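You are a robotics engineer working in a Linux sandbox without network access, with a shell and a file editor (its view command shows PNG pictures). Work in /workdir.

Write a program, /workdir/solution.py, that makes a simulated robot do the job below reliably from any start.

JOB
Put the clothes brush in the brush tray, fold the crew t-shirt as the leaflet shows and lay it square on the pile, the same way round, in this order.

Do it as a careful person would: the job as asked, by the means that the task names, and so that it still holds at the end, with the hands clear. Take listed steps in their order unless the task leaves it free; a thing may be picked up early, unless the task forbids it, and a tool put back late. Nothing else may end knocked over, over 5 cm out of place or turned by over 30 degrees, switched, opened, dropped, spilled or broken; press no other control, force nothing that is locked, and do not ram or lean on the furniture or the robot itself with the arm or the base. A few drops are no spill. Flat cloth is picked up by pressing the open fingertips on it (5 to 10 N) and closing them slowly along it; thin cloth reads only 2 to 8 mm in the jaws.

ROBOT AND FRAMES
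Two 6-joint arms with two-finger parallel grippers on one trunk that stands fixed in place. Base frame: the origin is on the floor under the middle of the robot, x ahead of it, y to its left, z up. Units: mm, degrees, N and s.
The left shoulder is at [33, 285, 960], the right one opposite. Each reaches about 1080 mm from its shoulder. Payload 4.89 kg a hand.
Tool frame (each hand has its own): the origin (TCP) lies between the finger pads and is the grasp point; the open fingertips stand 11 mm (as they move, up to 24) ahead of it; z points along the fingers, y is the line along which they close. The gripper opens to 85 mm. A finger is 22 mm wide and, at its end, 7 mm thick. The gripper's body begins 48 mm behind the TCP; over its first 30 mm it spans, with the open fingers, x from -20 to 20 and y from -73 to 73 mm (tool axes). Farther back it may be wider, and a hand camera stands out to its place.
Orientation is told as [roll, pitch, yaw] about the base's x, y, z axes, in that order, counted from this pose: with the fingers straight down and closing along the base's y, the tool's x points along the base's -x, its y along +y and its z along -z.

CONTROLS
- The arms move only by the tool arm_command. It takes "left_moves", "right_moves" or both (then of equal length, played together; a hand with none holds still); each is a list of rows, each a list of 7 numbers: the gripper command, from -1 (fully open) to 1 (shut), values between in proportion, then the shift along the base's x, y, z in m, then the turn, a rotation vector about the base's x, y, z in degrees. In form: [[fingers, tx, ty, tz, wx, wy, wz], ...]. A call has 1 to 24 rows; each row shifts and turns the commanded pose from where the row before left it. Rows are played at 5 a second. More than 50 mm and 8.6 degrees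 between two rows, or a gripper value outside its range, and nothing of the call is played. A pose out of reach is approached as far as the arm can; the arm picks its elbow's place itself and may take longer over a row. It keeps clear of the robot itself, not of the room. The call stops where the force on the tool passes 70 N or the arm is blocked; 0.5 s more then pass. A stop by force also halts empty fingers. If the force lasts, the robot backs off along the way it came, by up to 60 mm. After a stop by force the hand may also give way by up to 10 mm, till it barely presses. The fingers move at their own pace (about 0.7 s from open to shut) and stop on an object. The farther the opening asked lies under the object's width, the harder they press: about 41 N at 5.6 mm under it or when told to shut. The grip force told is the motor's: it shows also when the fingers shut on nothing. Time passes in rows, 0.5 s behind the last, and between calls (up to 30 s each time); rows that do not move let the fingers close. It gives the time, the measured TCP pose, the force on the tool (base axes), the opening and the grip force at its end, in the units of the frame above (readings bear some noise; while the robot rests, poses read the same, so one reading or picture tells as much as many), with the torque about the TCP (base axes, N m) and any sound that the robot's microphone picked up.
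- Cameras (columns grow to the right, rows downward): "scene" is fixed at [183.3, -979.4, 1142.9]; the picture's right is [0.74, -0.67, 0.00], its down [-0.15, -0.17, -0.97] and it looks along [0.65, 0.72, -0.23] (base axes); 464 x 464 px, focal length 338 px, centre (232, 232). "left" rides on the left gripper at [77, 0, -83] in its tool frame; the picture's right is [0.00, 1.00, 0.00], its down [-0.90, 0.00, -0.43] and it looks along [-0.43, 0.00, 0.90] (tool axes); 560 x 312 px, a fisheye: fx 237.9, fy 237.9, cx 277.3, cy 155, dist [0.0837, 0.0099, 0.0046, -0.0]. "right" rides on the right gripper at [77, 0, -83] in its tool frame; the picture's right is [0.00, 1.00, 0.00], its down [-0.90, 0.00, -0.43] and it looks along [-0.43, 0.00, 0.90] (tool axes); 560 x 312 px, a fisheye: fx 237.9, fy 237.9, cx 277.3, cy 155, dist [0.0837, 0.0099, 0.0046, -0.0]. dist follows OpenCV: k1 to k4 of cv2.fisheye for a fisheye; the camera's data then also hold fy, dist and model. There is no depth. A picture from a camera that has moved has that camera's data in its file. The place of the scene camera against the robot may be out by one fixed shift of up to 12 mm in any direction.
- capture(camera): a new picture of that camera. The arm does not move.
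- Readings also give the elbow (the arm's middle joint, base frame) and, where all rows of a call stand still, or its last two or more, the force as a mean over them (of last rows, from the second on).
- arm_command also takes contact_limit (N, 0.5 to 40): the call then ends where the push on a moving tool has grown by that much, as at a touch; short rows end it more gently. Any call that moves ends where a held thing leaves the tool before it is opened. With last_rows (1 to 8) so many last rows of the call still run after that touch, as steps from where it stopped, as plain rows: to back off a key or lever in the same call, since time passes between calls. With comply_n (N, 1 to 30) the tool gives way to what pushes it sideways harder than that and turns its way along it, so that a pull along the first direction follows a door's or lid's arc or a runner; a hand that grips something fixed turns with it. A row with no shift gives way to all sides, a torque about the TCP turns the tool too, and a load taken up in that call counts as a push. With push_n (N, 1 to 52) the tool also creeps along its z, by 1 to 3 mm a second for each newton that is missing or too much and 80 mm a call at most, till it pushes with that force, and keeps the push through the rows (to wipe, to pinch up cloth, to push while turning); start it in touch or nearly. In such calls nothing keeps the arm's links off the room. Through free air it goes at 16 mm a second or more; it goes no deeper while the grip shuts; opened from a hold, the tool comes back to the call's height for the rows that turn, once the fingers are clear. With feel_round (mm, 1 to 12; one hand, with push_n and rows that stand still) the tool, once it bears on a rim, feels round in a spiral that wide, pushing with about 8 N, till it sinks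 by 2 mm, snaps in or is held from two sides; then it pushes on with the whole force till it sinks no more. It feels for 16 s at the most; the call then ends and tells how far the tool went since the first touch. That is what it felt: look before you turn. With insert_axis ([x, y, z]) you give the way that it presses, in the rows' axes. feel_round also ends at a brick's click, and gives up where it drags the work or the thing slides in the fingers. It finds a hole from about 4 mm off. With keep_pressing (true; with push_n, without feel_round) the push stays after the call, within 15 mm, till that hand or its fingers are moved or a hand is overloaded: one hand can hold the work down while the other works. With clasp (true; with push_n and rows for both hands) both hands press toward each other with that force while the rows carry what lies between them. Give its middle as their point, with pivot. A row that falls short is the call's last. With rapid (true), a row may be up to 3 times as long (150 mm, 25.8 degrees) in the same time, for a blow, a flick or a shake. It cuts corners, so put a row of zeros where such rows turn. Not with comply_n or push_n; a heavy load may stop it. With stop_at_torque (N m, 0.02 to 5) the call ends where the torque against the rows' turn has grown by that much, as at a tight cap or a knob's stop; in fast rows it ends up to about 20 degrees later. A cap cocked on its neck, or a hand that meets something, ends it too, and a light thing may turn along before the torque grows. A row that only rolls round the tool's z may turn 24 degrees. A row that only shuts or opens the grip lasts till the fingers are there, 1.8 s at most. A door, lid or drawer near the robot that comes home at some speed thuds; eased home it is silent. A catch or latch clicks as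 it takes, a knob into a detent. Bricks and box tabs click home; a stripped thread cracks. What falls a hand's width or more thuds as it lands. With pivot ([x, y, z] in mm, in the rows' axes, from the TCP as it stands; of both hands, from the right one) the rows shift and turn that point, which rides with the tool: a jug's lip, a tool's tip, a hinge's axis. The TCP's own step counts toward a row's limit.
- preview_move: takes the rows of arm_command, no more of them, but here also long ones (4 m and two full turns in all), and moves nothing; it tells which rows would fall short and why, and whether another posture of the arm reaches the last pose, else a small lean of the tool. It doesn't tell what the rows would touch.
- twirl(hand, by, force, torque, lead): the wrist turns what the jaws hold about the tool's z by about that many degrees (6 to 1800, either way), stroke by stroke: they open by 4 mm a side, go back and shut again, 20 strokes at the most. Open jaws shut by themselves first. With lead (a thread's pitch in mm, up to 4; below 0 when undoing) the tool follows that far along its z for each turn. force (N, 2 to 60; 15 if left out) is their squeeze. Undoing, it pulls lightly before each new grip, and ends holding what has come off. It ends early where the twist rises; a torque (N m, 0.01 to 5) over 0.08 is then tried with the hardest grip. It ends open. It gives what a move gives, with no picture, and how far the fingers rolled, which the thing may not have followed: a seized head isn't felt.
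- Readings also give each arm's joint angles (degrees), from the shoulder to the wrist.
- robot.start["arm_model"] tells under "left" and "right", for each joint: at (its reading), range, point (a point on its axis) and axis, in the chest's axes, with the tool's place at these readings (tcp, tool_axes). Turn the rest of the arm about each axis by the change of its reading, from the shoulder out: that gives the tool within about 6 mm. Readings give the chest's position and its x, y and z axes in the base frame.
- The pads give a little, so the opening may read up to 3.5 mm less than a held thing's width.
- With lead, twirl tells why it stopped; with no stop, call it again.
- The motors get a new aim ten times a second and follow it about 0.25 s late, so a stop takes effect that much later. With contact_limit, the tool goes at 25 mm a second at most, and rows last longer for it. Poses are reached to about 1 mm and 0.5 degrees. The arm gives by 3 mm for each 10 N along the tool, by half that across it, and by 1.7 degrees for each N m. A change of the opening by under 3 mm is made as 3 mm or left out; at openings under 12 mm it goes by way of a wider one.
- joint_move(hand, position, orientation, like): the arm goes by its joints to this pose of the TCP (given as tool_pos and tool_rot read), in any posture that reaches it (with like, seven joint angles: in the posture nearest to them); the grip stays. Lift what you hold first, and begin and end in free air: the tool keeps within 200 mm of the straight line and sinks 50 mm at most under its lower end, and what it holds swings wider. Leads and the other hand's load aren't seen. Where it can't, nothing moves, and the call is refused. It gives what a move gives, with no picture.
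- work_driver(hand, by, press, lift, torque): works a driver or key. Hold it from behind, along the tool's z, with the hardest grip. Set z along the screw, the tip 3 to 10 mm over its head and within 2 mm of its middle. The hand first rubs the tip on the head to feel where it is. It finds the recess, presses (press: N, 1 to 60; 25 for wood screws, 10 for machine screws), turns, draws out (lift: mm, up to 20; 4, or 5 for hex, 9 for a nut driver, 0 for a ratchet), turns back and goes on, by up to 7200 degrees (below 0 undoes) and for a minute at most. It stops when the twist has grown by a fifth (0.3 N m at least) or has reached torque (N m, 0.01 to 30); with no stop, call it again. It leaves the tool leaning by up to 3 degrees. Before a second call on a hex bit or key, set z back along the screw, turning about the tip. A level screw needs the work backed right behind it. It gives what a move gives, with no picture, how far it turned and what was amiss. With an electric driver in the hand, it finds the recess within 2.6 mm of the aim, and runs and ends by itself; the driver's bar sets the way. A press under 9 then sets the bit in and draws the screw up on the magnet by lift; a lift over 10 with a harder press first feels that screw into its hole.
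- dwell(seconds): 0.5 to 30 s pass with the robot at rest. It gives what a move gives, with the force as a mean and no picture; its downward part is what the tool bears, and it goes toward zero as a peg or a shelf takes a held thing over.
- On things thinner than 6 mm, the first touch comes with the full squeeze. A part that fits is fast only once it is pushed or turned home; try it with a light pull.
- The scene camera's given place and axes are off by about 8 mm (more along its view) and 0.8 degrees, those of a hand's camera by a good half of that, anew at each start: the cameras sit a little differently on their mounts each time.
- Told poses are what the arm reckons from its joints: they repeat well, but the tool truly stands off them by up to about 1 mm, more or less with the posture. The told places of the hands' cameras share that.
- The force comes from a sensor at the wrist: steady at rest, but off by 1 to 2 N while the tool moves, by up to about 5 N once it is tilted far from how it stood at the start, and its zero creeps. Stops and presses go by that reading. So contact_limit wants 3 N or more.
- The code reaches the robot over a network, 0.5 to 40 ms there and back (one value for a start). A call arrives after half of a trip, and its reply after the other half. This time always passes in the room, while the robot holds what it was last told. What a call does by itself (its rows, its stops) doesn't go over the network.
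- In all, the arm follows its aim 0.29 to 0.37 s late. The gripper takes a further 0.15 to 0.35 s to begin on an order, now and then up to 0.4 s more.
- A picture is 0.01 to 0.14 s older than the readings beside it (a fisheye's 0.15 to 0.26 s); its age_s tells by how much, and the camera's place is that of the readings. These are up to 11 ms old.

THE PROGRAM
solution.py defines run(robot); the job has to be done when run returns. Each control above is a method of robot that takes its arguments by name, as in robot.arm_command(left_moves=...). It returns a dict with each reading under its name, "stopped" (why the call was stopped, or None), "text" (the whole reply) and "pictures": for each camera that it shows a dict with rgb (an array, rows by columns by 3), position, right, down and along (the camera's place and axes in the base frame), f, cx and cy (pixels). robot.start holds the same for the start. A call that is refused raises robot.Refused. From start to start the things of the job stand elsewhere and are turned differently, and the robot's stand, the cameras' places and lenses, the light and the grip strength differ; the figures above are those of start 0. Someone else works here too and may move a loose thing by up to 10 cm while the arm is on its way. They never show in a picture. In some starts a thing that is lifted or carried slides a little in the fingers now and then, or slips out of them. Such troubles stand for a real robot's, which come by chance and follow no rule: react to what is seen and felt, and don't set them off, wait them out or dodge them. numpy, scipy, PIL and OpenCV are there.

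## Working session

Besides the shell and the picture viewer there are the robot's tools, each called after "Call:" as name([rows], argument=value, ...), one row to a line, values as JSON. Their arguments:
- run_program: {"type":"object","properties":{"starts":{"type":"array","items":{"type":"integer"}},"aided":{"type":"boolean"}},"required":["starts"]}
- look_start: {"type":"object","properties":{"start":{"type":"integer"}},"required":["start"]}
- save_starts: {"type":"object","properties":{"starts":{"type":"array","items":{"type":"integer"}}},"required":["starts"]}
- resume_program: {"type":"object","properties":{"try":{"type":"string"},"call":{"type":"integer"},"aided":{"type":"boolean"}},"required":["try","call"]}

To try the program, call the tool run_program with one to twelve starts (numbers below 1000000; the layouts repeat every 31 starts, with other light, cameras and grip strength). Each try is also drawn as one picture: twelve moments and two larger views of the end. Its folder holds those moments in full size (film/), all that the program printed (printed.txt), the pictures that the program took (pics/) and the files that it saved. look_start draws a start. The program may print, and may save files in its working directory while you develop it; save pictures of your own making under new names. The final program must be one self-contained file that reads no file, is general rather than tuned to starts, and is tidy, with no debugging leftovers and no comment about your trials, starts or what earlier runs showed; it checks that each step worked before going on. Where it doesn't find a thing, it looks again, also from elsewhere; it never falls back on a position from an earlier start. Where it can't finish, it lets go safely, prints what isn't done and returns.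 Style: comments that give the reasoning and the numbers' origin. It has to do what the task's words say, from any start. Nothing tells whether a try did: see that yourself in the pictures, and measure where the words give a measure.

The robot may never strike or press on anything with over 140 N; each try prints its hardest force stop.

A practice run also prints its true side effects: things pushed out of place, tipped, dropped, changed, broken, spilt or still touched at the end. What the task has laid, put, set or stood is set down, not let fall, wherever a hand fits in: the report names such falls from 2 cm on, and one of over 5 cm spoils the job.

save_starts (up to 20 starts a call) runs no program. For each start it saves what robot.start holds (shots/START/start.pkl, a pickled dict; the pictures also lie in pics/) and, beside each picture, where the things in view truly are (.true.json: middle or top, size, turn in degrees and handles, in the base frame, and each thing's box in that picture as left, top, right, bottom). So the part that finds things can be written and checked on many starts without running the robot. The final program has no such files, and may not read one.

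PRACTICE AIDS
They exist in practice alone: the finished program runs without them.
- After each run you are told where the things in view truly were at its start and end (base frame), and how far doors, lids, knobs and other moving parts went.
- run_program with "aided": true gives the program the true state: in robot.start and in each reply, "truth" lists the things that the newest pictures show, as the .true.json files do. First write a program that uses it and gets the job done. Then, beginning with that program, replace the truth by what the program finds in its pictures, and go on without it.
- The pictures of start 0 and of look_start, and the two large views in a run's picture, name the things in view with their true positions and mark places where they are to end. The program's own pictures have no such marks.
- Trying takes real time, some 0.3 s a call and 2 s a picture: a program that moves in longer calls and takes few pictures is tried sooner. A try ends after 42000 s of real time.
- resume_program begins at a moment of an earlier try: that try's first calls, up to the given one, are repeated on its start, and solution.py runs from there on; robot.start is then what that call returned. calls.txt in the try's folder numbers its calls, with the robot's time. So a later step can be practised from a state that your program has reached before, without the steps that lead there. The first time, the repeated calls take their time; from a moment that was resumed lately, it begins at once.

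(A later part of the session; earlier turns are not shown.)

View /tmp/z.png

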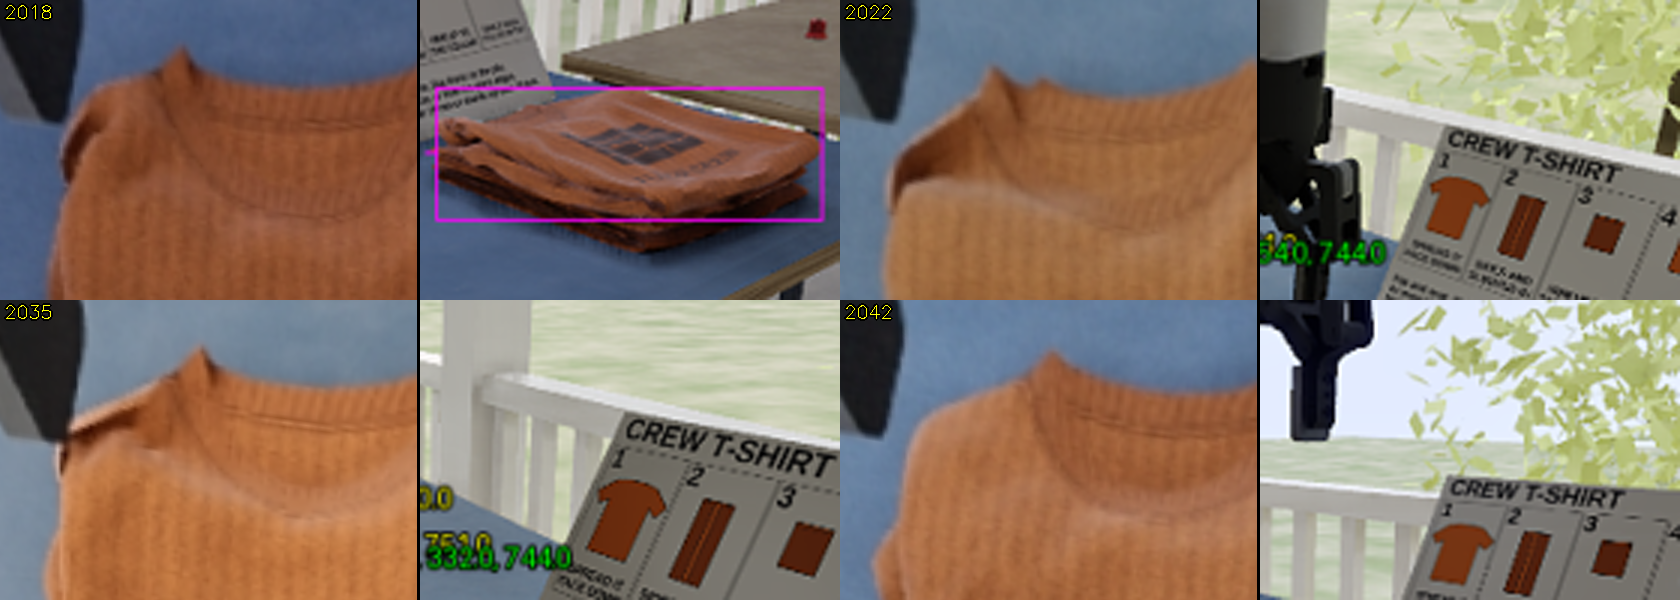

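View /tmp/e26.png

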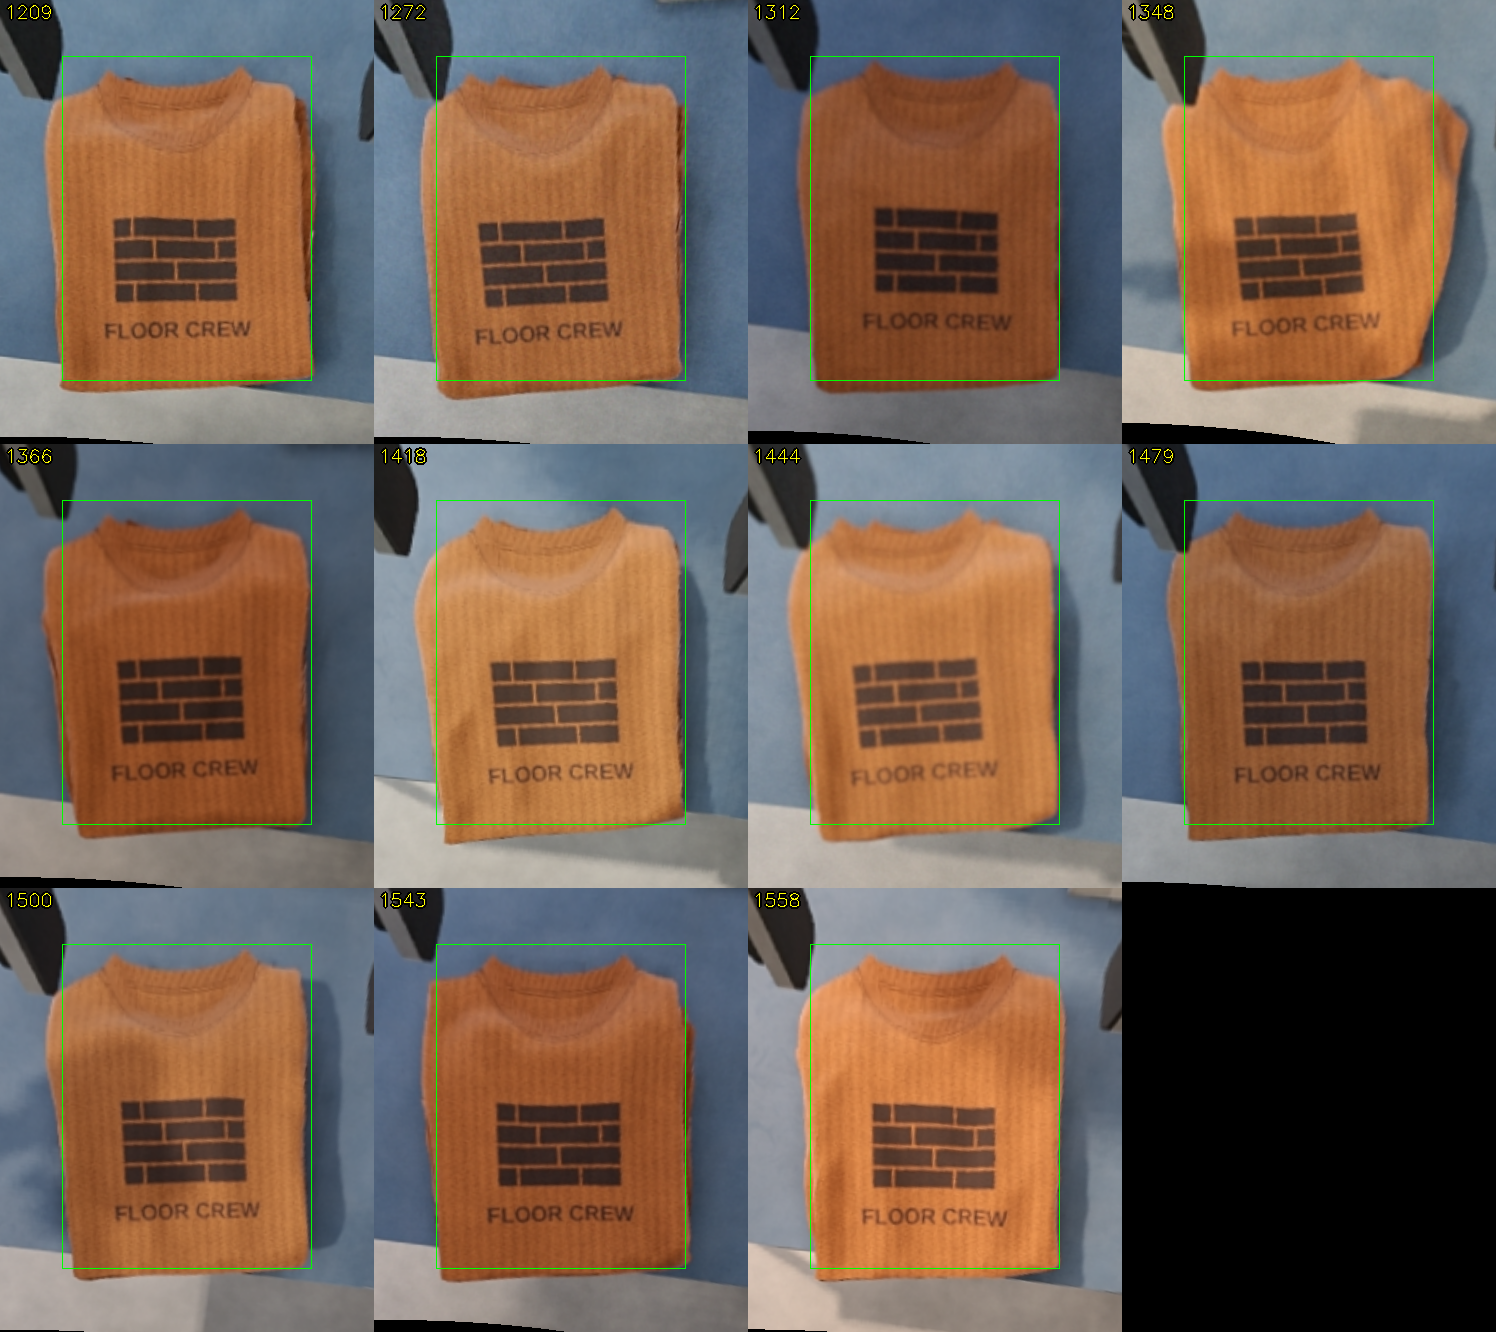

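```bash
cd /workdir; ls; cmp solution.py final.py && echo same; cat f/d_job.py
```

```text
arms.py
core.py
dev.py
dv.py
ed.py
eq.py
ev.py
exp_prev.py
exp_push.py
f
fin.py
final.py
final_027.py
find.py
flags.py
fv.py
hang.py
hm.py
hm2.py
job.py
job_012.py
job_016.py
job_019.py
job_021.py
job_022.py
job_026.py
job_only.py
last.py
lay.py
lay2.py
lib.py
main.py
mk.sh
mkf.sh
mock.py
mock2.py
mock3.py
mont.py
oldlib.py
pics
pinchpics.py
post.py
pv.py
q1.py
q2.py
rel.py
runs
score.py
shots
show.py
sol_026.py
solution.py
solution_022.py
stages.py
start0
steps.py
stubs.py
stubs2.py
t1.py
t10.py
t11.py
t2.py
t3.py
t4.py
t5.py
t6.py
t7.py
t8.py
t9.py
t_find.py
t_find2.py
t_share.py
top.py
tr.py
v
same


# ------------------------------------------------------------------ taking hold of cloth

def sink(turn, gap):
    """How far the fingertips' lowest corner lies under the tip.

    A finger is 22 mm wide, and it draws back by up to 13 mm as the jaws open.
    """
    return 11 * abs(turn[2, 0]) + (gap / 2 + 5) * abs(turn[2, 1]) + (13 * (gap / OPEN) ** 2.5 - 2) * turn[2, 2]


@dataclass
class Spot:
    """Where and how a hand's open fingertips come down on cloth."""
    place: np.ndarray
    turn: np.ndarray
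    gap: float
    height: float = 0.0  # of the lowest corner over the table
    force: float = 6.5  # within the 5 to 10 N that pick up flat cloth; 0 for cloth that stands free
    inward: np.ndarray = None  # for a bite: the way from the cloth's edge into it,
    rim: np.ndarray = None  # and the point of that edge, if a close picture is to correct it
    lean: float = 0.0

    @property
    def tip(self):
        return at(self.place, TABLE + self.height + sink(self.turn, self.gap))

    def wider(self):
        """The same with 12 mm more between the fingers; in a bite, the outer finger keeps its place."""
        return replace(self, gap=self.gap + 12, place=self.place if self.inward is None else self.place + 6 * self.inward)


def bite(hand, point, inward, yaw, depth, gap, layers, least_lean=0):
    """A pinch across the cloth's edge at point, the inner finger landing depth inside it.

    With the outer finger on the bare table, the jaws gather every layer and not just the top ones.
    The hand leans only in the plane of its pads, so that both fingers bear alike, and is tipped by
    the thickness under the inner one (0.8 mm a layer when pressed, 1.5 mm when free).
    """
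    place = point + heading(inward) * (depth - gap / 2)
    turn = leaning(hand, at(place, TABLE), yaw, (yaw + 90) % 180 - 90, least_lean)
    lean = round(math.degrees(math.acos(min(-turn[2, 2], 1))))
    if depth > gap + 3:
        height = 0.4 * layers
    else:
        height, turn = 0.0, swung(turn, math.degrees(0.8 * layers / gap), inward)
    return Spot(place, turn, gap, height, inward=heading(inward), rim=at(point, TABLE + 1.5 * layers), lean=lean)


def press(arms, spots):
    """Bring the open fingertips down on their spots until each hand bears with its force."""
    tips = {hand: spot.tip for hand, spot in spots.items()}
    # The last, still row lets the force reading and the picture settle.
    arms.move({hand: (tips[hand] + 80 * UP, spot.turn, spot.gap) for hand, spot in spots.items()},
              {hand: (tips[hand] + 35 * UP,) for hand in spots}, dict.fromkeys(spots, ()), batch=10)
    free = {hand: arms.push(hand) for hand in spots}
    for hand, spot in spots.items():
        if spot.rim is not None:
            points = spot.rim[:2] + np.outer([-4, 0, 4], [-spot.inward[1], spot.inward[0]])
            offsets = edge_offsets(arms.picture(hand), points, np.tile(-spot.inward, (3, 1)), spot.rim[2], 18)
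            if np.isfinite(offsets).any():
                tips[hand][:2] -= np.nanmedian(offsets) * spot.inward
    arms.move({hand: (tips[hand] + 9 * UP,) for hand in spots}, {hand: (tips[hand],) for hand in spots})
    for _ in range(5):
        short = {hand: spot.force - arms.push(hand) + free[hand] for hand, spot in spots.items() if spot.force}
        if all(-0.55 < missing / spots[hand].force < 0.35 for hand, missing in short.items()):
            return
        # The arm gives 0.3 mm for each N, and the cloth a little more.
        arms.move({hand: (arms.tip(hand) - np.clip(0.42 * missing, -3, 2.7) * UP,) for hand, missing in short.items()})


def pinch(arms, spots, thickness=EMPTY):
    """Pinch the cloth at the spots and lift it a little.

    A hand that holds less than thickness bites again, wider. The third time any hold will do.
    """
    for least in (thickness, thickness, EMPTY):
        press(arms, spots)
        with suppress(Slipped):
            # The fingers reach farther as they shut, so the hand rises to keep the force as it is.
            arms.move({hand: (arms.tip(hand) + 1.6 * UP, None, 0) for hand in spots})
            arms.move(*[{hand: (arms.tip(hand) + lift * UP,) for hand in spots} for lift in (3, 14)])
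        spots = {hand: spot.wider() for hand, spot in spots.items() if arms.gap(hand) < least}
        if not spots:
            return
        arms.set_jaws(spots, 34)
    raise GiveUp('the cloth does not come up in the fingers')


def carry(arms, *ways, **options):
    """A move with the shirt in both hands."""
    arms.move(*ways, **options)
    if not all(map(arms.holds, HANDS)):
        raise Slipped('the shirt slipped out of the fingers')


def let_go(arms, hands, gap, onward=(0, 0)):
    """Open and draw the fingers out. A stroke onward first tips the pinched pleats over, so they lie flat."""
    opening = {hand: (None, None, gap) for hand in hands}
    stroke = {hand: (arms.tip(hand) + at(onward, -5.0),) for hand in hands} | {'step': 20}
    rising = {hand: (arms.tip(hand) + at(onward, 35.0) - 45 * arms.turn(hand)[:, 2],) for hand in hands}
    arms.move(*([opening, stroke, rising] if any(onward) else [opening, rising]))


def carry_flap(arms, goals, yaws, onward):
    """Take the pinched edge over to the goals, each hand turning from its first yaw to its second.

    The arch is lower than a half circle, so the flap stays slack and doesn't lift the rest. At its
    end the fingers trail, which leaves the edge lying on the side that they came from.
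    """
    middle, end, tilt = {}, {}, -20 if onward[0] > 0 else 20
    for hand in HANDS:
        start, goal = arms.tip(hand), at(goals[hand], TABLE + 25)
        apex = (start + goal) / 2 + 0.36 * distance(goal, start) * UP
        middle[hand] = apex, leaning(hand, apex, np.mean(yaws[hand]), 0, max(tilt, 0))
        end[hand] = goal, leaning(hand, goal, yaws[hand][1], 0, tilt)
    carry(arms, middle, end, step=38)
    let_go(arms, HANDS, 26, 45 * onward)


def pinch_end(arms, shirt, inset, depth, gap, layers, force=Spot.force, thickness=EMPTY):
    """Pinch the folded shirt's lower end, inset from both sides: the left hand far, the right hand near.

    Returns the points of the cloth that are now at the fingertips, and the hands' leans.
    """
    far_corner, near_corner = shirt(shirt.far_end, shirt.far_length), shirt(shirt.near_end, shirt.near_length)
    inward = bearing(far_corner - near_corner) + 90
    how = inward, inward - 90, depth, gap, layers
    far = bite('left', far_corner - inset * shirt.across, *how)
    # Upright hands need 232 mm between them; closer together, they must lean apart.
    apart = 6 + max(0, round(0.28 * (232 - shirt.widths[1] + 2 * inset)))
    near = bite('right', near_corner + inset * shirt.across, *how, least_lean=far.lean + apart)
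    pinch(arms, {'left': replace(far, force=force), 'right': replace(near, force=force)}, thickness)
    return {hand: arms.tip(hand)[:2] + heading(inward) * gap / 2 for hand in HANDS}, {'left': far.lean, 'right': near.lean}


# ------------------------------------------------------------------ the job

# The points of the shirt, as (u, v), that end up at the fingertips when it is taken from the heap.
CUFF_HOLD, HEM_HOLD = (322, 153), (188, LENGTH)

# The hem corner that is thrown over the chest hangs free from the heap's top, this far from the
# collar (u, v) and this high over the table.
LOOSE_CORNER, LOOSE_CORNER_HEIGHT = (141.5, 113), 20.0


class Job:
    """The steps, and what is known of the table and the things on it."""

    def __init__(self, robot):
        self.arms = Arms(robot)
        self.edge = self.left_end = None
        self.tray = self.tray_home = self.brush_in_tray = None
        self.pile = self.pile_home = self.pile_picture = self.print_pattern = None
        self.shirt = None
        self.flaws = []

    # ---- looking

    def look(self, **goals):
        """Pictures from these hand poses. A still row goes first, since a picture is up to 0.26 s old."""
        self.arms.move(goals, dict.fromkeys(goals, ()))
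        return [self.arms.picture(hand) for hand in goals]

    def overview(self, left=380, right=-300, x=600):
        """Both cameras 550 mm over the table, at these y: together they see all that the hands reach."""
        return self.look(left=eye_at(vec(x, left, TABLE + 550)), right=eye_at(vec(x, right, TABLE + 550)))

    def search(self, what, finder, left=380, right=-300):
        """What the finder makes of an overview; if nothing, of one from elsewhere."""
        for view in ((left, right), (left + 140, right - 180), (left - 100, right, 550)):
            found = finder(self.overview(*view))
            if found is not None:
                return found
        raise GiveUp(f'{what} cannot be found')

    def survey(self):
        """Work out how the hand cameras sit, then find the table and the tray."""
        left, right = vec(600, 380, TABLE + 550), vec(600, -300, TABLE + 550)
        turned = self.look(left=eye_at(left, -90), right=eye_at(right, 90))
        tilted = self.look(left=eye_at(left, aside=-40), right=eye_at(right, aside=40))
        for hand, *pictures in zip(HANDS, self.overview(), turned, tilted):
            self.arms.mount[hand] = mount_error(*pictures)
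        self.edge, self.left_end = self.search('the table', find_table)
        self.tray = self.search('the tray', self.see_tray)

    # ---- brush and tray

    def see_tray(self, pictures):
        return find_tray(pictures, self.edge, self.left_end, self.tray.angle if self.tray else 90)

    def look_into_tray(self):
        """See from straight above where the tray is and whether both ends of the brush lie in it."""
        for _ in range(3):
            pictures = self.look(left=eye_at(at(self.tray.centre, TABLE + 320), tilt=-10))
            tray, before = self.see_tray(pictures), self.tray
            self.tray = tray or self.search('the tray', self.see_tray)
            if tray and distance(tray.centre, before.centre) < 45:
                break
        self.brush_in_tray = False
        if brush := find_brush(pictures, self.edge):
            top, angle = brush
            ends = top[:2] + np.outer([1, -1], heading(angle)) * BRUSH_SIZE[0] / 2 - self.tray.centre
            along_and_across = np.abs(ends @ np.transpose([heading(self.tray.angle), heading(self.tray.angle + 90)]))
            self.brush_in_tray = np.all(along_and_across < vec(TRAY_SIZE[0], TRAY_SIZE[1] - BRUSH_SIZE[1] + 7) / 2)

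    def stow_brush(self):
        """Only the left hand reaches the tray; where it doesn't reach the brush, the right one brings that nearer."""
        def brush_and_pictures(pictures):
            found = find_brush(pictures, self.edge)
            return found and (*found, pictures)

        arms = self.arms
        for _ in range(7):
            top, angle, pictures = self.search('the brush', brush_and_pictures)
            hand = 'left' if stretch('left', top - 25 * UP, tool(angle)) < REACH + 16 else 'right'
            spot = None if hand == 'left' else self.free_spot(pictures)
            with suppress(Slipped):
                hanging = self.take_brush(hand, top, angle)
                if hanging and hand == 'left':
                    self.brush_into_tray(hanging)
                elif hanging:
                    self.set_brush_down(hand, at(spot, TABLE + hanging), 0)
            # The jaws open just wide of the brush at first, as they may be between the tray's walls.
            arms.set_jaws([hand], min(max(arms.gap(hand), BRUSH_SIZE[1]) + 14, OPEN))
            arms.move({hand: (at(arms.tip(hand), max(arms.tip(hand)[2], TABLE + 150)),)}, {hand: (None, None, OPEN)})
            if hand == 'left':
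                self.look_into_tray()
                if self.brush_in_tray:
                    return
        raise GiveUp('the brush does not get into the tray')

    def holds_brush(self, hand):
        return 28 < self.arms.gap(hand) < 50

    def take_brush(self, hand, top, angle):
        """Lift the brush. Returns how far its underside is below the tip, or None if it wasn't taken."""
        arms = self.arms
        arms.move({other: REST[other] for other in HANDS if other != hand})
        # It may have been moved meanwhile, so it is followed until two looks agree.
        for _ in range(3):
            hover = top + 108 * UP
            found = find_brush(self.look(**{hand: (hover, leaning(hand, hover, angle), OPEN)}), self.edge)
            if not found:
                return None
            before, (top, angle) = top, found
            if distance(top, before) < 20:
                break
        arms.move({hand: (top + 10 * UP, leaning(hand, top, angle), 70)})
        # The fingertips go down beside it to 9 mm over what it lies on; a touch means they have missed.
        if arms.move({hand: (top - 24 * UP,)}, contact_limit=8):
            return None
        arms.set_jaws([hand], 0)
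        if not self.holds_brush(hand):
            return None
        hanging = arms.tip(hand)[2] - top[2] + BRUSH_HEIGHT
        arms.move({hand: (at(arms.tip(hand), max(top[2] + 10, TABLE + 100)),)}, step=30)
        return hanging

    def free_spot(self, pictures):
        """The clearest bit of table, for the brush lying along x, that both hands reach upright."""
        room = CELL * cv2.distanceTransform(np.uint8(plan_view(pictures, TABLE)[0] < 0.2), cv2.DIST_L2, 5)
        room = cv2.erode(room, np.ones((int(80 / CELL), 1)))[::4, ::4].ravel()
        spots = GRID[::4, ::4].reshape(-1, 2)
        for index in np.argsort(-room):
            if room[index] < BRUSH_SIZE[1] / 2 + 5:
                break
            x, y = spot = spots[index]
            if x < 900 and abs(y) < 330 and all(stretch(hand, at(spot, TABLE + 10), tool()) < REACH + 8 for hand in HANDS):
                return spot
        raise GiveUp('there is no free place to pass the brush to the left hand')

    def set_brush_down(self, hand, tip, angle):
        """Carry the brush over tip and lower it until it touches."""
        arms = self.arms
        arms.move({hand: (at(tip, arms.tip(hand)[2]), tool(angle))}, {hand: (tip + 30 * UP,)})
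        if self.holds_brush(hand):
            arms.move({hand: (tip - 14 * UP,)}, step=3.2, contact_limit=4)

    def brush_into_tray(self, hanging):
        """The tray may have been moved too, so it is looked at first, from beside it where the brush hides nothing."""
< truncated lines 361-529 >
....arange(86, 70, -0.25):
            goal = Frame.about(vec(self.edge + 30, 0), (shirt.near_end, shirt.length), angle)
            goal.y += shirt(*far_corner)[1] - goal(*far_corner)[1] + 10
            at_full_reach = stretch('left', at(goal(*points['left']), TABLE + 10), tool(6, 36, 6)) > REACH - 2
            if at_full_reach or goal(*shirt.cuff(CUFF_TOP))[0] > self.edge + 24:
                break
        self.slide(goal, points, (30, 30, 4, 8, 8, 12, 10, 12, 12), TABLE + 6)

    def fold_near_side(self):
        shirt = self.shirt
        # The second fold makes up for the first: at the top partly, so that the collar stays in the
        # middle. The top is kept 12 mm under the pile's width, as the sleeves make it bulge.
        near_top = np.clip(0.6 * shirt.far_top - 0.8 * (PILE_WIDTH - 13), -150, -122)
        near_end = np.clip(shirt.far_end - FOLDED_WIDTH, -168, -118)
        fold = shirt(near_top, top_edge(near_top)), shirt(near_end, shirt.length)
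        rims = {'left': shirt(*vec(*shirt.cuff(CUFF_TOP)) + (2, 5)), 'right': shirt(shirt.near_end, shirt.length - 18)}
        yaws = {'left': shirt.angle - 180, 'right': shirt.angle}
        spots, goals, gap = {}, {}, 40
        # The hands stop short of the mirror images by what their stroke onward then adds.
        for hand, depth, short in (('left', 38, 31), ('right', 30, 24)):
            # The outer finger must come down on the table, 8 mm in from its edge at least.
            depth = max(depth, self.edge + 8 + gap - rims[hand][0])
            spots[hand] = bite(hand, rims[hand], shirt.angle - 90, yaws[hand], depth, gap, layers=2)
            if rims[hand][0] < self.edge + 12:
                spots[hand].rim = None
            goals[hand] = mirrored(rims[hand] + depth * shirt.across, *fold) - short * shirt.across
        pinch(self.arms, spots)
        carry_flap(self.arms, goals, {hand: (yaw, yaw) for hand, yaw in yaws.items()}, shirt.across)
        guess = Folded(*shirt.pose, shirt.far_top, shirt.far_end, near_top, near_end, shirt.length, shirt.length)
        self.measure([guess], (20, 20, 3, 8, 8, 25, 25, 8, 8), TABLE + 9)

    def draw_near(self):
        """Slide the shirt along the table's edge, between tray and pile: only there do both hands reach its hem."""
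        shirt = self.shirt
        skew = math.degrees(math.atan2(shirt.near_top - shirt.near_end, shirt.near_length))
        beside_pile = self.pile_side() + 10 + max(shirt.far_length, shirt.near_length)
        goal = Frame(self.edge + 16 - shirt.near_top, max(min(self.left_end - 122, self.edge - 45), beside_pile), 90 + skew)
        points = {'left': (shirt.near_top + 22, 85), 'right': (shirt.near_end + 22, shirt.near_length - 45)}
        self.slide(goal, points, (30, 30, 4, 8, 8, 12, 12, 8, 8), TABLE + 9)

    def fold_hem(self):
        arms, shirt = self.arms, self.shirt
        places, leans = pinch_end(arms, shirt, min(24, (shirt.widths[1] - 232) / 2), depth=24, gap=30, layers=4)
        held = {hand: shirt.of(place) for hand, place in places.items()}
        # The hem's middle goes onto the shoulders' middle. The bend takes up 4 mm.
        aside = (shirt.far_top + shirt.near_top - shirt.far_end - shirt.near_end) / 2
        crease = FOLDED_LENGTH + 4
        flap = np.mean([v for _, v in held.values()]) - crease

        def way(frame, along, height, aside, pitch=0):
            """Along goes from 1, lying flat, through 0, over the crease, to -1, folded."""
            tips = {hand: at(frame(u + aside, crease + along * (v - crease)), TABLE + height) for hand, (u, v) in held.items()}
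            return {hand: (tip, pitched(hand, tip, frame.angle - 90, leans[hand], pitch)) for hand, tip in tips.items()}

        # Lifting the hem draws the shirt after it. That is used to bring it to the right, by as much
        # as the right hand needs to reach the collar; then the collar is looked at again.
        drawn = max(shirt(0, crease)[1] - (540 - 0.7 * self.edge), 25)
        collar = CollarEnd(*shirt(0, drawn), shirt.angle, shirt.far_top, shirt.near_top)
        carry(arms, way(collar, 160 / flap, flap - 5, 0.2 * aside), way(collar, 0, flap - 5, 0.5 * aside), step=42, batch=10)
        seen, share = fit_outline(self.look(left=(), right=()), collar, (15, 30, 3, 0.1, 0.1), TABLE + 6)
        collar = seen if share > 0.4 else collar
        carry(arms, way(collar, -1, 32, aside, pitch=-25), step=36, batch=10)
        let_go(arms, HANDS, 26, 35 * collar.up)

        guess = Folded(*collar.pose, shirt.far_top, (shirt.far_top + shirt.far_end) / 2,
                       shirt.near_top, (shirt.near_top + shirt.near_end) / 2, FOLDED_LENGTH, FOLDED_LENGTH)
        self.measure([guess], (15, 20, 3, 6, 10, 6, 10, 25, 25), TABLE + 13)
        size = vec(*self.shirt.widths, self.shirt.length)
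        print('Folded: {:.0f} mm wide at the collar, {:.0f} at the crease, {:.0f} long.'.format(*size))
        if np.abs(size - (FOLDED_WIDTH, FOLDED_WIDTH, FOLDED_LENGTH)).max() > TOLERANCE:
            self.flaws.append("the folded shirt's size is off the leaflet's")

    # ---- the pile

    def views_of_pile(self, guess):
        """Pictures from 450 mm over the pile, one at a time: as far over it as the right hand gets, then from aside."""
        for u in (0, -70, 70):
            goals = [eye_at(at(guess(u, v), PILE_TOP + 450), tilt=-8) for v in range(230, 380, 10)]
            yield self.look(right=min(goals, key=lambda goal: max(stretch('right', *goal[:2]), REACH + 5)))[0]

    def search_pile(self):
        """The pile stands on the right, so the right hand's pictures are the ones that count."""
        return self.search('the pile', lambda pictures: find_pile(pictures[1:]))

    def see_pile(self, guess):
        for picture in self.views_of_pile(guess):
            if pile := fit_pile([picture], guess):
                self.pile, self.pile_picture = pile, picture
                return
            guess = self.search_pile()
        raise GiveUp("the pile's outline is not clear")

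    def see_laid_shirt(self, guess):
        """The shirt on the pile has the same print as the one under it, which places it more exactly than its outline."""
        for picture in self.views_of_pile(guess):
            if shirt := find_chest(picture, self.print_pattern, guess, PILE_TOP + 16):
                self.shirt = shirt
                return
        raise GiveUp("the shirt's print cannot be found on the pile")

    def push_pile(self, goal):
        """One stroke toward the goal, with the open fingers against the lower shirt. Returns where the pile should be.

        The two fingers steer it. Pushed off its middle it turns, or goes aslant without turning: by
        up to 0.45 of the way, beyond which the fingers would slide along it. They creep by 15 %.
        """
        arms, pile = self.arms, self.pile
        way, spin = goal(*MIDDLE) - pile(*MIDDLE), goal.angle - pile.angle
        side = max((-90, 0, 90), key=lambda side: heading(pile.angle + spin / 2 + side) @ way)
        ahead, leftward = heading(pile.angle + spin / 2 + side), heading(pile.angle + spin / 2 + side + 90)
        length = max(way @ ahead, 2)
        slant = np.clip(1.15 * (way @ leftward) / length, -0.45, 0.45)
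        depth = PILE_WIDTH / 2 if side else PILE_LENGTH - 4 - MIDDLE[1]
        # 125 mm is the mean distance of the pile's underside from its middle, at which friction acts.
        aside = np.clip(depth * slant + 125 ** 2 * math.radians(spin) / length, -85, 85)

        def pose(part, back=0.0, up=0.0):
            angle = pile.angle + side + spin * part
            place = pile(*MIDDLE) + part * length * (ahead + slant * leftward)
            place += aside * heading(angle - 90) - (depth + 4 + back) * heading(angle)
            # The fingers lean into the push, so that the gripper's body stays off the shirts on top.
            turn = eased('right', at(place, TABLE + 5), tool(angle, 12, angle))
            return {'right': (at(place, TABLE + 2 + up + sink(turn, OPEN)), turn, OPEN)}

        arms.move(pose(0, back=24, up=90), pose(0, back=24))
        arms.move(pose(0), pose(0.5), pose(1), step=28, batch=8)
        arms.move(pose(1, back=20), pose(1, back=30, up=100))
        return Frame.about(pile(*MIDDLE) + length * (ahead + slant / 1.15 * leftward), MIDDLE, goal.angle)

    def bring_pile(self):
        """Push the pile up to a hand's breadth from the packet, where both hands reach all over it."""
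        crease_y = outline(self.shirt)[:, 1].min()
        goal = Frame.about(vec(min(self.edge + PILE_LENGTH / 2 + 2, 805), min(crease_y - 205, -70)), MIDDLE, 5)
        self.arms.move({'left': REST['left']})
        self.see_pile(self.pile)
        self.pile_home = self.pile
        for _ in range(3):
            self.see_pile(self.push_pile(goal))
            if distance(self.pile(*MIDDLE), goal(*MIDDLE)) < 45:
                self.print_pattern = chest(self.pile_picture, self.pile, PILE_TOP)
                return
        raise GiveUp('the pile does not slide')

    def lay_on_pile(self):
        """Hang the packet by its crease, set its collar down on the pile's and lay it toward the robot: it turns over."""
        arms, shirt = self.arms, self.shirt
        # The packet comes to lie about 2 degrees farther round than the hands that lay it.
        pile = Frame.about(self.pile(*MIDDLE), MIDDLE, self.pile.angle - 2.3)
        top = shirt((shirt.far_top + shirt.near_top) / 2, top_edge(PILE_WIDTH / 2))
        bottom = shirt((shirt.far_end + shirt.near_end) / 2, shirt.length)
        packet = Frame.about(top, (0, top_edge(PILE_WIDTH / 2)), bearing(top - bottom))
        # Hands 175 mm apart hold the flaps of both sides shut. Pinched with them, the crease is 5 mm thick at least.
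        places, leans = pinch_end(arms, shirt, (shirt.widths[1] - 175) / 2, depth=36, gap=46, layers=8, force=8, thickness=5)
        held = {hand: packet.of(place) for hand, place in places.items()}
        hang = np.mean([v for _, v in held.values()])

        def holding(place, yaw, height, pitch, laid=False):
            """A hand that holds nearer to the collar stays lower, or farther from the robot, by as much."""
            goals = {}
            for hand, (u, v) in held.items():
                tip = at(place + u * heading(yaw), height) + (v - hang) * (at(heading(yaw + 90), 0.0) if laid else UP)
                goals[hand] = tip, pitched(hand, tip, yaw, leans[hand], pitch)
            return goals

        # The hands begin their quarter turn at once: in line with x, high up, the arms would meet.
        clear, across, lifted = PILE_TOP + hang + 46, pile.angle + 90, packet(-30, hang - 45)
        carry(arms, holding(packet(-10, hang - 25), packet.angle - 78, TABLE + 190, 0),
              holding(lifted, packet.angle - 58, clear - 20, -8),
              holding((lifted + pile(0, 100)) / 2, pile.angle + 60, clear, -26),
              holding(pile(0, -15), across, clear, -44), step=49, batch=12)
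        # The packet is drawn into place as it comes down, which pulls it straight. The hands end 28 mm
        # beyond their points of the cloth: an allowance for its stretch and the slant of the fingers.
        end = hang + 28 + (PILE_LENGTH - 7 - shirt.length) / 2
        carry(arms, holding(pile(0, 125), across, PILE_TOP + 250, -46),
              holding(pile(0, end - 25), across, PILE_TOP + 41, -50, laid=True),
              holding(pile(0, end), across, PILE_TOP + 16, -50, laid=True) | {'step': 20}, step=40, batch=12)
        let_go(arms, HANDS, 20)

        arms.move({'left': REST['left']})
        self.see_laid_shirt(self.pile)
        # The print is off the packet's middle as far as the collar is, on the other side now that it is turned over.
        off = self.pile.of(self.shirt(*MIDDLE)) - MIDDLE - ((shirt.far_top + shirt.near_top) / 2, 0)
        skew = self.shirt.angle - self.pile.angle
        print('Laid: {:.0f} mm across, {:.0f} mm along and {:.1f} degrees off the pile.'.format(*off, skew))
        if np.abs(off).max() + PILE_LENGTH / 2 * abs(math.radians(skew)) > TOLERANCE:
            self.flaws.append('the shirt does not lie square on the pile')

    def return_pile(self):
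        """The shirt now hides the pile's edges, so the pile is followed by the shirt's print."""
        home = self.pile_home
        middle, skew = self.shirt.of(self.pile(*MIDDLE)), self.pile.angle - self.shirt.angle
        for _ in range(4):
            self.see_laid_shirt(self.push_pile(home))
            self.pile = Frame.about(self.shirt(*middle), MIDDLE, self.shirt.angle + skew)
            # A degree moves a corner by about 3 mm.
            if distance(home(*MIDDLE), self.pile(*MIDDLE)) + 3 * abs(home.angle - self.pile.angle) < 18:
                return
        self.flaws.append('the pile is not quite back in its place')

    # ---- ending

    def leave(self):
        """Set down whatever is still held, and take the hands clear."""
        arms = self.arms
        if hands := [hand for hand in HANDS if arms.holds(hand)]:
            # Cloth that hangs in front of the table has to be brought over it first.
            onto = max(self.edge + 150 - min(arms.tip(hand)[0] for hand in hands), 0)
            tips = {hand: arms.tip(hand) + (onto, 0, 0) for hand in hands}
            arms.move({hand: (tip,) for hand, tip in tips.items()},
                      {hand: (at(tip, min(tip[2], PILE_TOP + 60)),) for hand, tip in tips.items()})
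            arms.move({hand: (at(tip, min(tip[2], TABLE + 10)),) for hand, tip in tips.items()}, contact_limit=5)
            let_go(arms, hands, 60)
        arms.move({hand: (at(arms.tip(hand), max(arms.tip(hand)[2], TABLE + 200)),) for hand in HANDS}, REST)


def run(robot):
    job = Job(robot)
    steps = [
        ('look over the table', job.survey),
        ('put the brush in the tray', job.stow_brush),
        ('slide the tray aside', job.park_tray),
        ('take the shirt up', job.take_from_heap),
        ('spread it face down', job.spread),
        ('fold its far side in', job.fold_far_side),
        ('slide its near side onto the table', job.push_away),
        ('fold its near side in', job.fold_near_side),
        ('slide it back', job.draw_near),
        ('fold its hem up', job.fold_hem),
        ('bring the pile near', job.bring_pile),
        ('lay the shirt on the pile', job.lay_on_pile),
        ('put the pile back', job.return_pile),
        ('put the tray back', job.return_tray),
    ]
    for index, (_, step) in enumerate(steps):
        try:
            step()
        except (GiveUp, robot.Refused) as trouble:
            print(f'Stopped: {trouble}.')
            job.flaws += [name for name, _ in steps[index:]]
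            break
    try:
        job.leave()
    except (GiveUp, robot.Refused) as trouble:
        job.flaws.append(f'take the hands clear ({trouble})')
    print('Not done: ' + '; '.join(job.flaws) + '.' if job.flaws else 'Done.')
```

```bash
cd /workdir; sed -n 255,440p f/d_job.py
```

```text
        if not self.holds_brush(hand):
            return None
        hanging = arms.tip(hand)[2] - top[2] + BRUSH_HEIGHT
        arms.move({hand: (at(arms.tip(hand), max(top[2] + 10, TABLE + 100)),)}, step=30)
        return hanging

    def free_spot(self, pictures):
        """The clearest bit of table, for the brush lying along x, that both hands reach upright."""
        room = CELL * cv2.distanceTransform(np.uint8(plan_view(pictures, TABLE)[0] < 0.2), cv2.DIST_L2, 5)
        room = cv2.erode(room, np.ones((int(80 / CELL), 1)))[::4, ::4].ravel()
        spots = GRID[::4, ::4].reshape(-1, 2)
        for index in np.argsort(-room):
            if room[index] < BRUSH_SIZE[1] / 2 + 5:
                break
            x, y = spot = spots[index]
            if x < 900 and abs(y) < 330 and all(stretch(hand, at(spot, TABLE + 10), tool()) < REACH + 8 for hand in HANDS):
                return spot
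        raise GiveUp('there is no free place to pass the brush to the left hand')

    def set_brush_down(self, hand, tip, angle):
        """Carry the brush over tip and lower it until it touches."""
        arms = self.arms
        arms.move({hand: (at(tip, arms.tip(hand)[2]), tool(angle))}, {hand: (tip + 30 * UP,)})
        if self.holds_brush(hand):
            arms.move({hand: (tip - 14 * UP,)}, step=3.2, contact_limit=4)

    def brush_into_tray(self, hanging):
        """The tray may have been moved too, so it is looked at first, from beside it where the brush hides nothing."""
        for offset in ((40, -200, 200), (0, -240, 300), (60, -130, 330)):
            tray = self.see_tray(self.look(left=(at(self.tray.centre, TABLE) + offset, tool())))
            if tray:
                self.tray = tray
                break
        # 10 mm off the middle leaves room for a finger at the tray's left wall; its floor is 4 mm thick.
        spot = self.tray.centre - 10 * heading(self.tray.angle)
        self.set_brush_down('left', at(spot, TABLE + 4 + hanging), self.tray.angle - 180)

    def shift_tray(self, centre, angle):
        """Draw the tray, just seen from above, to a new place by one end wall."""
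        arms = self.arms

        def wall(middle, facing, outside, up, gap=None):
            tip = at(middle + heading(facing) * (TRAY_SIZE[0] / 2 + outside), TABLE + 10 + up)
            return {'left': (tip, tool(facing - 90), gap)}

        # The jaws open 21 mm to pass between wall and brush. After a miss they aim a little to either side.
        for outside in (0, 4, -3, 8, 0):
            tray = self.tray
            arms.move(wall(tray.centre, tray.angle, outside, 60, gap=21), wall(tray.centre, tray.angle, outside, 22))
            with suppress(Slipped):
                if not arms.move(wall(tray.centre, tray.angle, outside, 0), contact_limit=5):
                    arms.set_jaws(['left'], 0)
                if arms.holds('left') and arms.gap('left') < 10:
                    # It swings round only where its corners are clear of both the shirt and the table's end.
                    clear = wall(vec(self.edge + 115, self.left_end - 150), min(angle, tray.angle), outside, 2)
                    goal = wall(centre, angle, outside, 2)
                    arms.move(*([clear, goal] if abs(angle - tray.angle) > 45 else [goal]))
                    tray.centre, tray.angle = centre.copy(), angle
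            arms.move({'left': (None, None, 21)}, {'left': (arms.tip('left') + 60 * UP,)})
            self.look_into_tray()
            if distance(centre, self.tray.centre) + abs(angle - self.tray.angle) < 18:
                return
        raise GiveUp('the tray does not move')

    def park_tray(self):
        """Lengthwise at the table's left end it takes the least room."""
        self.tray_home = self.tray.centre.copy(), self.tray.angle
        self.shift_tray(vec(self.edge + 115, self.left_end - 50), 180)

    def return_tray(self):
        self.look_into_tray()
        self.shift_tray(*self.tray_home)
        if not self.brush_in_tray:
            self.flaws.append('the brush is no longer seen in the tray')

    # ---- folding

    def fit_shirt(self, pictures, guesses, doubt, z, covered=lambda xy: False):
        """The first fit that matches most of the outline in view, or None if the shirt doesn't have that shape."""
        def hidden(xy):
            return over(self.pile, xy, 15) | (xy[:, 0] < self.edge + 8) | covered(xy)

        fits = (fit_outline(pictures, guess, doubt, z, hidden=hidden) for guess in guesses)
        return next((shirt for shirt, share in fits if share > 0.5), None)

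    def measure(self, guesses, doubt, z):
        """Look at the shirt with one camera over each end, and so check that it has the shape expected."""
        collar, hem = guesses[0](0, vec(60, 600))[:, 1]
        self.shirt = self.search("the shirt's expected outline", lambda pictures: self.fit_shirt(pictures, guesses, doubt, z),
                                 left=max(collar, 120), right=min(hem, collar - 440, 0))

    def pile_side(self):
        """The greatest y of the pile."""
        return self.pile(-PILE_WIDTH / 2, vec(0, PILE_LENGTH))[:, 1].max()

    def take_from_heap(self):
        """The left hand takes the cuff that lies on the left, the right hand the hem corner of the same side."""
        self.see_pile(self.search_pile())
        heap = self.search('the shirt', lambda pictures: find_heap(pictures, self.pile))
        middle = (heap[:, 1].min() + heap[:, 1].max()) / 2
        for back, aside in ((225, 0), (190, 40), (260, -40)):
            eye = vec(heap[:, 0].max() - back, middle + aside, TABLE + 340)
            pictures = self.look(left=eye_at(eye + (0, 200, 0)), right=eye_at(eye - (0, 170, 0)))
            necks = [neck.pose for picture in pictures if (neck := find_neck(picture, self.pile))]
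            if necks:
                break
        else:
            raise GiveUp("the shirt's collar cannot be found")
        neck = Frame(*np.mean(necks, 0))
        # The cuff's corner is the heap's outermost point along the sleeve, which slopes by 0.45.
        cuff, corner = heap[(vec(1, -0.45) @ neck.of(heap)).argmin()], neck(*LOOSE_CORNER)
        # The right hand slants in under the heap's top, so that it takes the corner alone.
        slanted = leaning('right', at(corner, TABLE + 28), neck.angle, neck.angle + 19, least=25)
        pinch(self.arms, {'left': bite('left', cuff + 2 * neck.up, neck.angle - 58, neck.angle + 32, depth=38, gap=40, layers=2),
                          'right': Spot(corner, slanted, 40, LOOSE_CORNER_HEIGHT, force=0)})

    def spread(self):
        """Hang the shirt out in front of the table and draw it back over the edge, which smooths it."""
        arms, edge = self.arms, self.edge
        # The hands stay 15 mm closer than their points of the cloth, which keeps it flat but not stretched.
        span, ahead = HEM_HOLD[1] - CUFF_HOLD[1] - 15, CUFF_HOLD[0] - HEM_HOLD[0]
        hem_y = max(self.pile_side() + 65, min(self.left_end - 825, -150))

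        def holding(x, height, slope):
            """The hem corner at x and height; the cuff lies ahead of it, along or over the table."""
            return {'left': vec(x, hem_y + span, TABLE + height) + ahead * vec(*slope), 'right': vec(x, hem_y, TABLE + height)}

        # The first lift parts the hands only a little: the hem has to come off the chest before they can.
        # From 440 mm up, the shirt's lower side just clears the table as it swings out.
        lifted, hung = holding(edge, 440, UP), holding(edge - 150, 440, UP)
        carry(arms, {'left': (arms.tip('left') + (-60, 40, 155),), 'right': (arms.tip('right') + (-80, -60, 175),)},
              {'left': (lifted['left'] - (0, 45, 0), tool(60)), 'right': (lifted['right'] + (0, 20, 0), tool(-15))})
        yaws = {'left': 90, 'right': -30}
        carry(arms, {hand: (hung[hand], tool(yaws[hand])) for hand in HANDS}, step=30)
        lowered, landed = holding(edge - 90, 37, (0.3, 0, 1)), holding(edge + 40, 42, (1, 0, 0))
        carry(arms, *[{hand: (tips[hand],) for hand in HANDS} for tips in (lowered, landed)])
        # Then as far as the left hand reaches with a lean of 34 degrees; more would put its wrist on the table.
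        x = edge + 520 - ahead
        while stretch('left', holding(x, 20, (1, 0, 0))['left'], tool(90, 34, 6)) > REACH:
            x -= 5
        drawn = holding(x, 20, (1, 0, 0))
        halfway = {hand: (landed[hand] + drawn[hand]) / 2 for hand in HANDS}
        carry(arms, *[{hand: (tips[hand], leaning(hand, tips[hand], yaws[hand])) for hand in HANDS}
                      for tips in (halfway, drawn)], step=36)

        # The left hand keeps the cuff for the first fold, and hides the sleeve while the right one looks.
        let_go(arms, ['right'], 45, (45, 0))
        guess = Unfolded(*Frame.about(drawn['left'], CUFF_HOLD, 90).pose, HALF_WIDTH - 8, HALF_WIDTH - 3, LENGTH)
        for x, y in ((620, 230), (580, 150), (660, 100)):
            self.shirt = self.fit_shirt(self.look(right=eye_at(vec(x, hem_y + y, TABLE + 510), tilt=10)), [guess],
                                        (30, 30, 5, 15, 15, 8), TABLE + 4, lambda xy: distance(xy, drawn['left'][:2]) < 230)
            if self.shirt:
                return
        raise GiveUp('the shirt does not lie flat')

    def fold_far_side(self):
        """Fold along u = 142, half of the pile's width."""
        shirt, fold, depth = self.shirt, PILE_WIDTH / 2 - 1, 36
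        # The hem corner is taken anew, now that it is seen: aslant, as a bite along an edge would crumple it.
        rim, inward = shirt(shirt.far_end, shirt.length - 12), shirt.angle + 60
        pinch(self.arms, {'right': bite('right', rim, inward, inward - 90, depth, gap=40, layers=2)})
        u, v = shirt.of(rim + depth * heading(inward))
        # Each held point goes to its mirror image in the fold, less what the bend and the pinch use up.
        goals = {'left': shirt(-70, 140), 'right': shirt(2 * fold - u + 10, v)}
        carry_flap(self.arms, goals, {'left': (90, 90), 'right': (inward - 90, inward - 30)}, -shirt.across)
        guess = HalfFolded(*shirt.pose, fold, fold, 9 - HALF_WIDTH, shirt.length, cuff_out=8, cuff_down=0)
        self.measure([guess], (15, 15, 3, 25, 25, 3, 8, 3, 3), TABLE + 6)

    def slide(self, goal, points, doubt, z):
        """Slide the shirt to the goal frame by pressing on two of its points; unlike a pinch, this leaves no pleats."""
        arms = self.arms
        for _ in range(2):
            shirt, spots = self.shirt, {}
            spin = Rotation.from_euler('z', goal.angle - shirt.angle, degrees=True).as_matrix()
            for hand, point in points.items():
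                # The hand turns with the cloth, and keeps the lean that the farther end of its way needs.
                start, end = shirt(*point), goal(*point)
                outbound = distance(end, BASE[hand][:2]) > distance(start, BASE[hand][:2])
                farther = end if outbound else start
                turn = leaning(hand, at(farther, TABLE + 5), outward(hand, farther))
                spots[hand] = Spot(start, spin.T @ turn if outbound else turn, 30, height=2.6, force=5.5)
            press(arms, spots)
            arms.move({hand: (at(goal(*point), arms.tip(hand)[2]), spin @ arms.turn(hand)) for hand, point in points.items()},
                      step=32, batch=7)
            arms.move({hand: (arms.tip(hand) + (-25, 0, 70),) for hand in HANDS})
            # The shirt may have followed all the way, part of it, or not at all.
```

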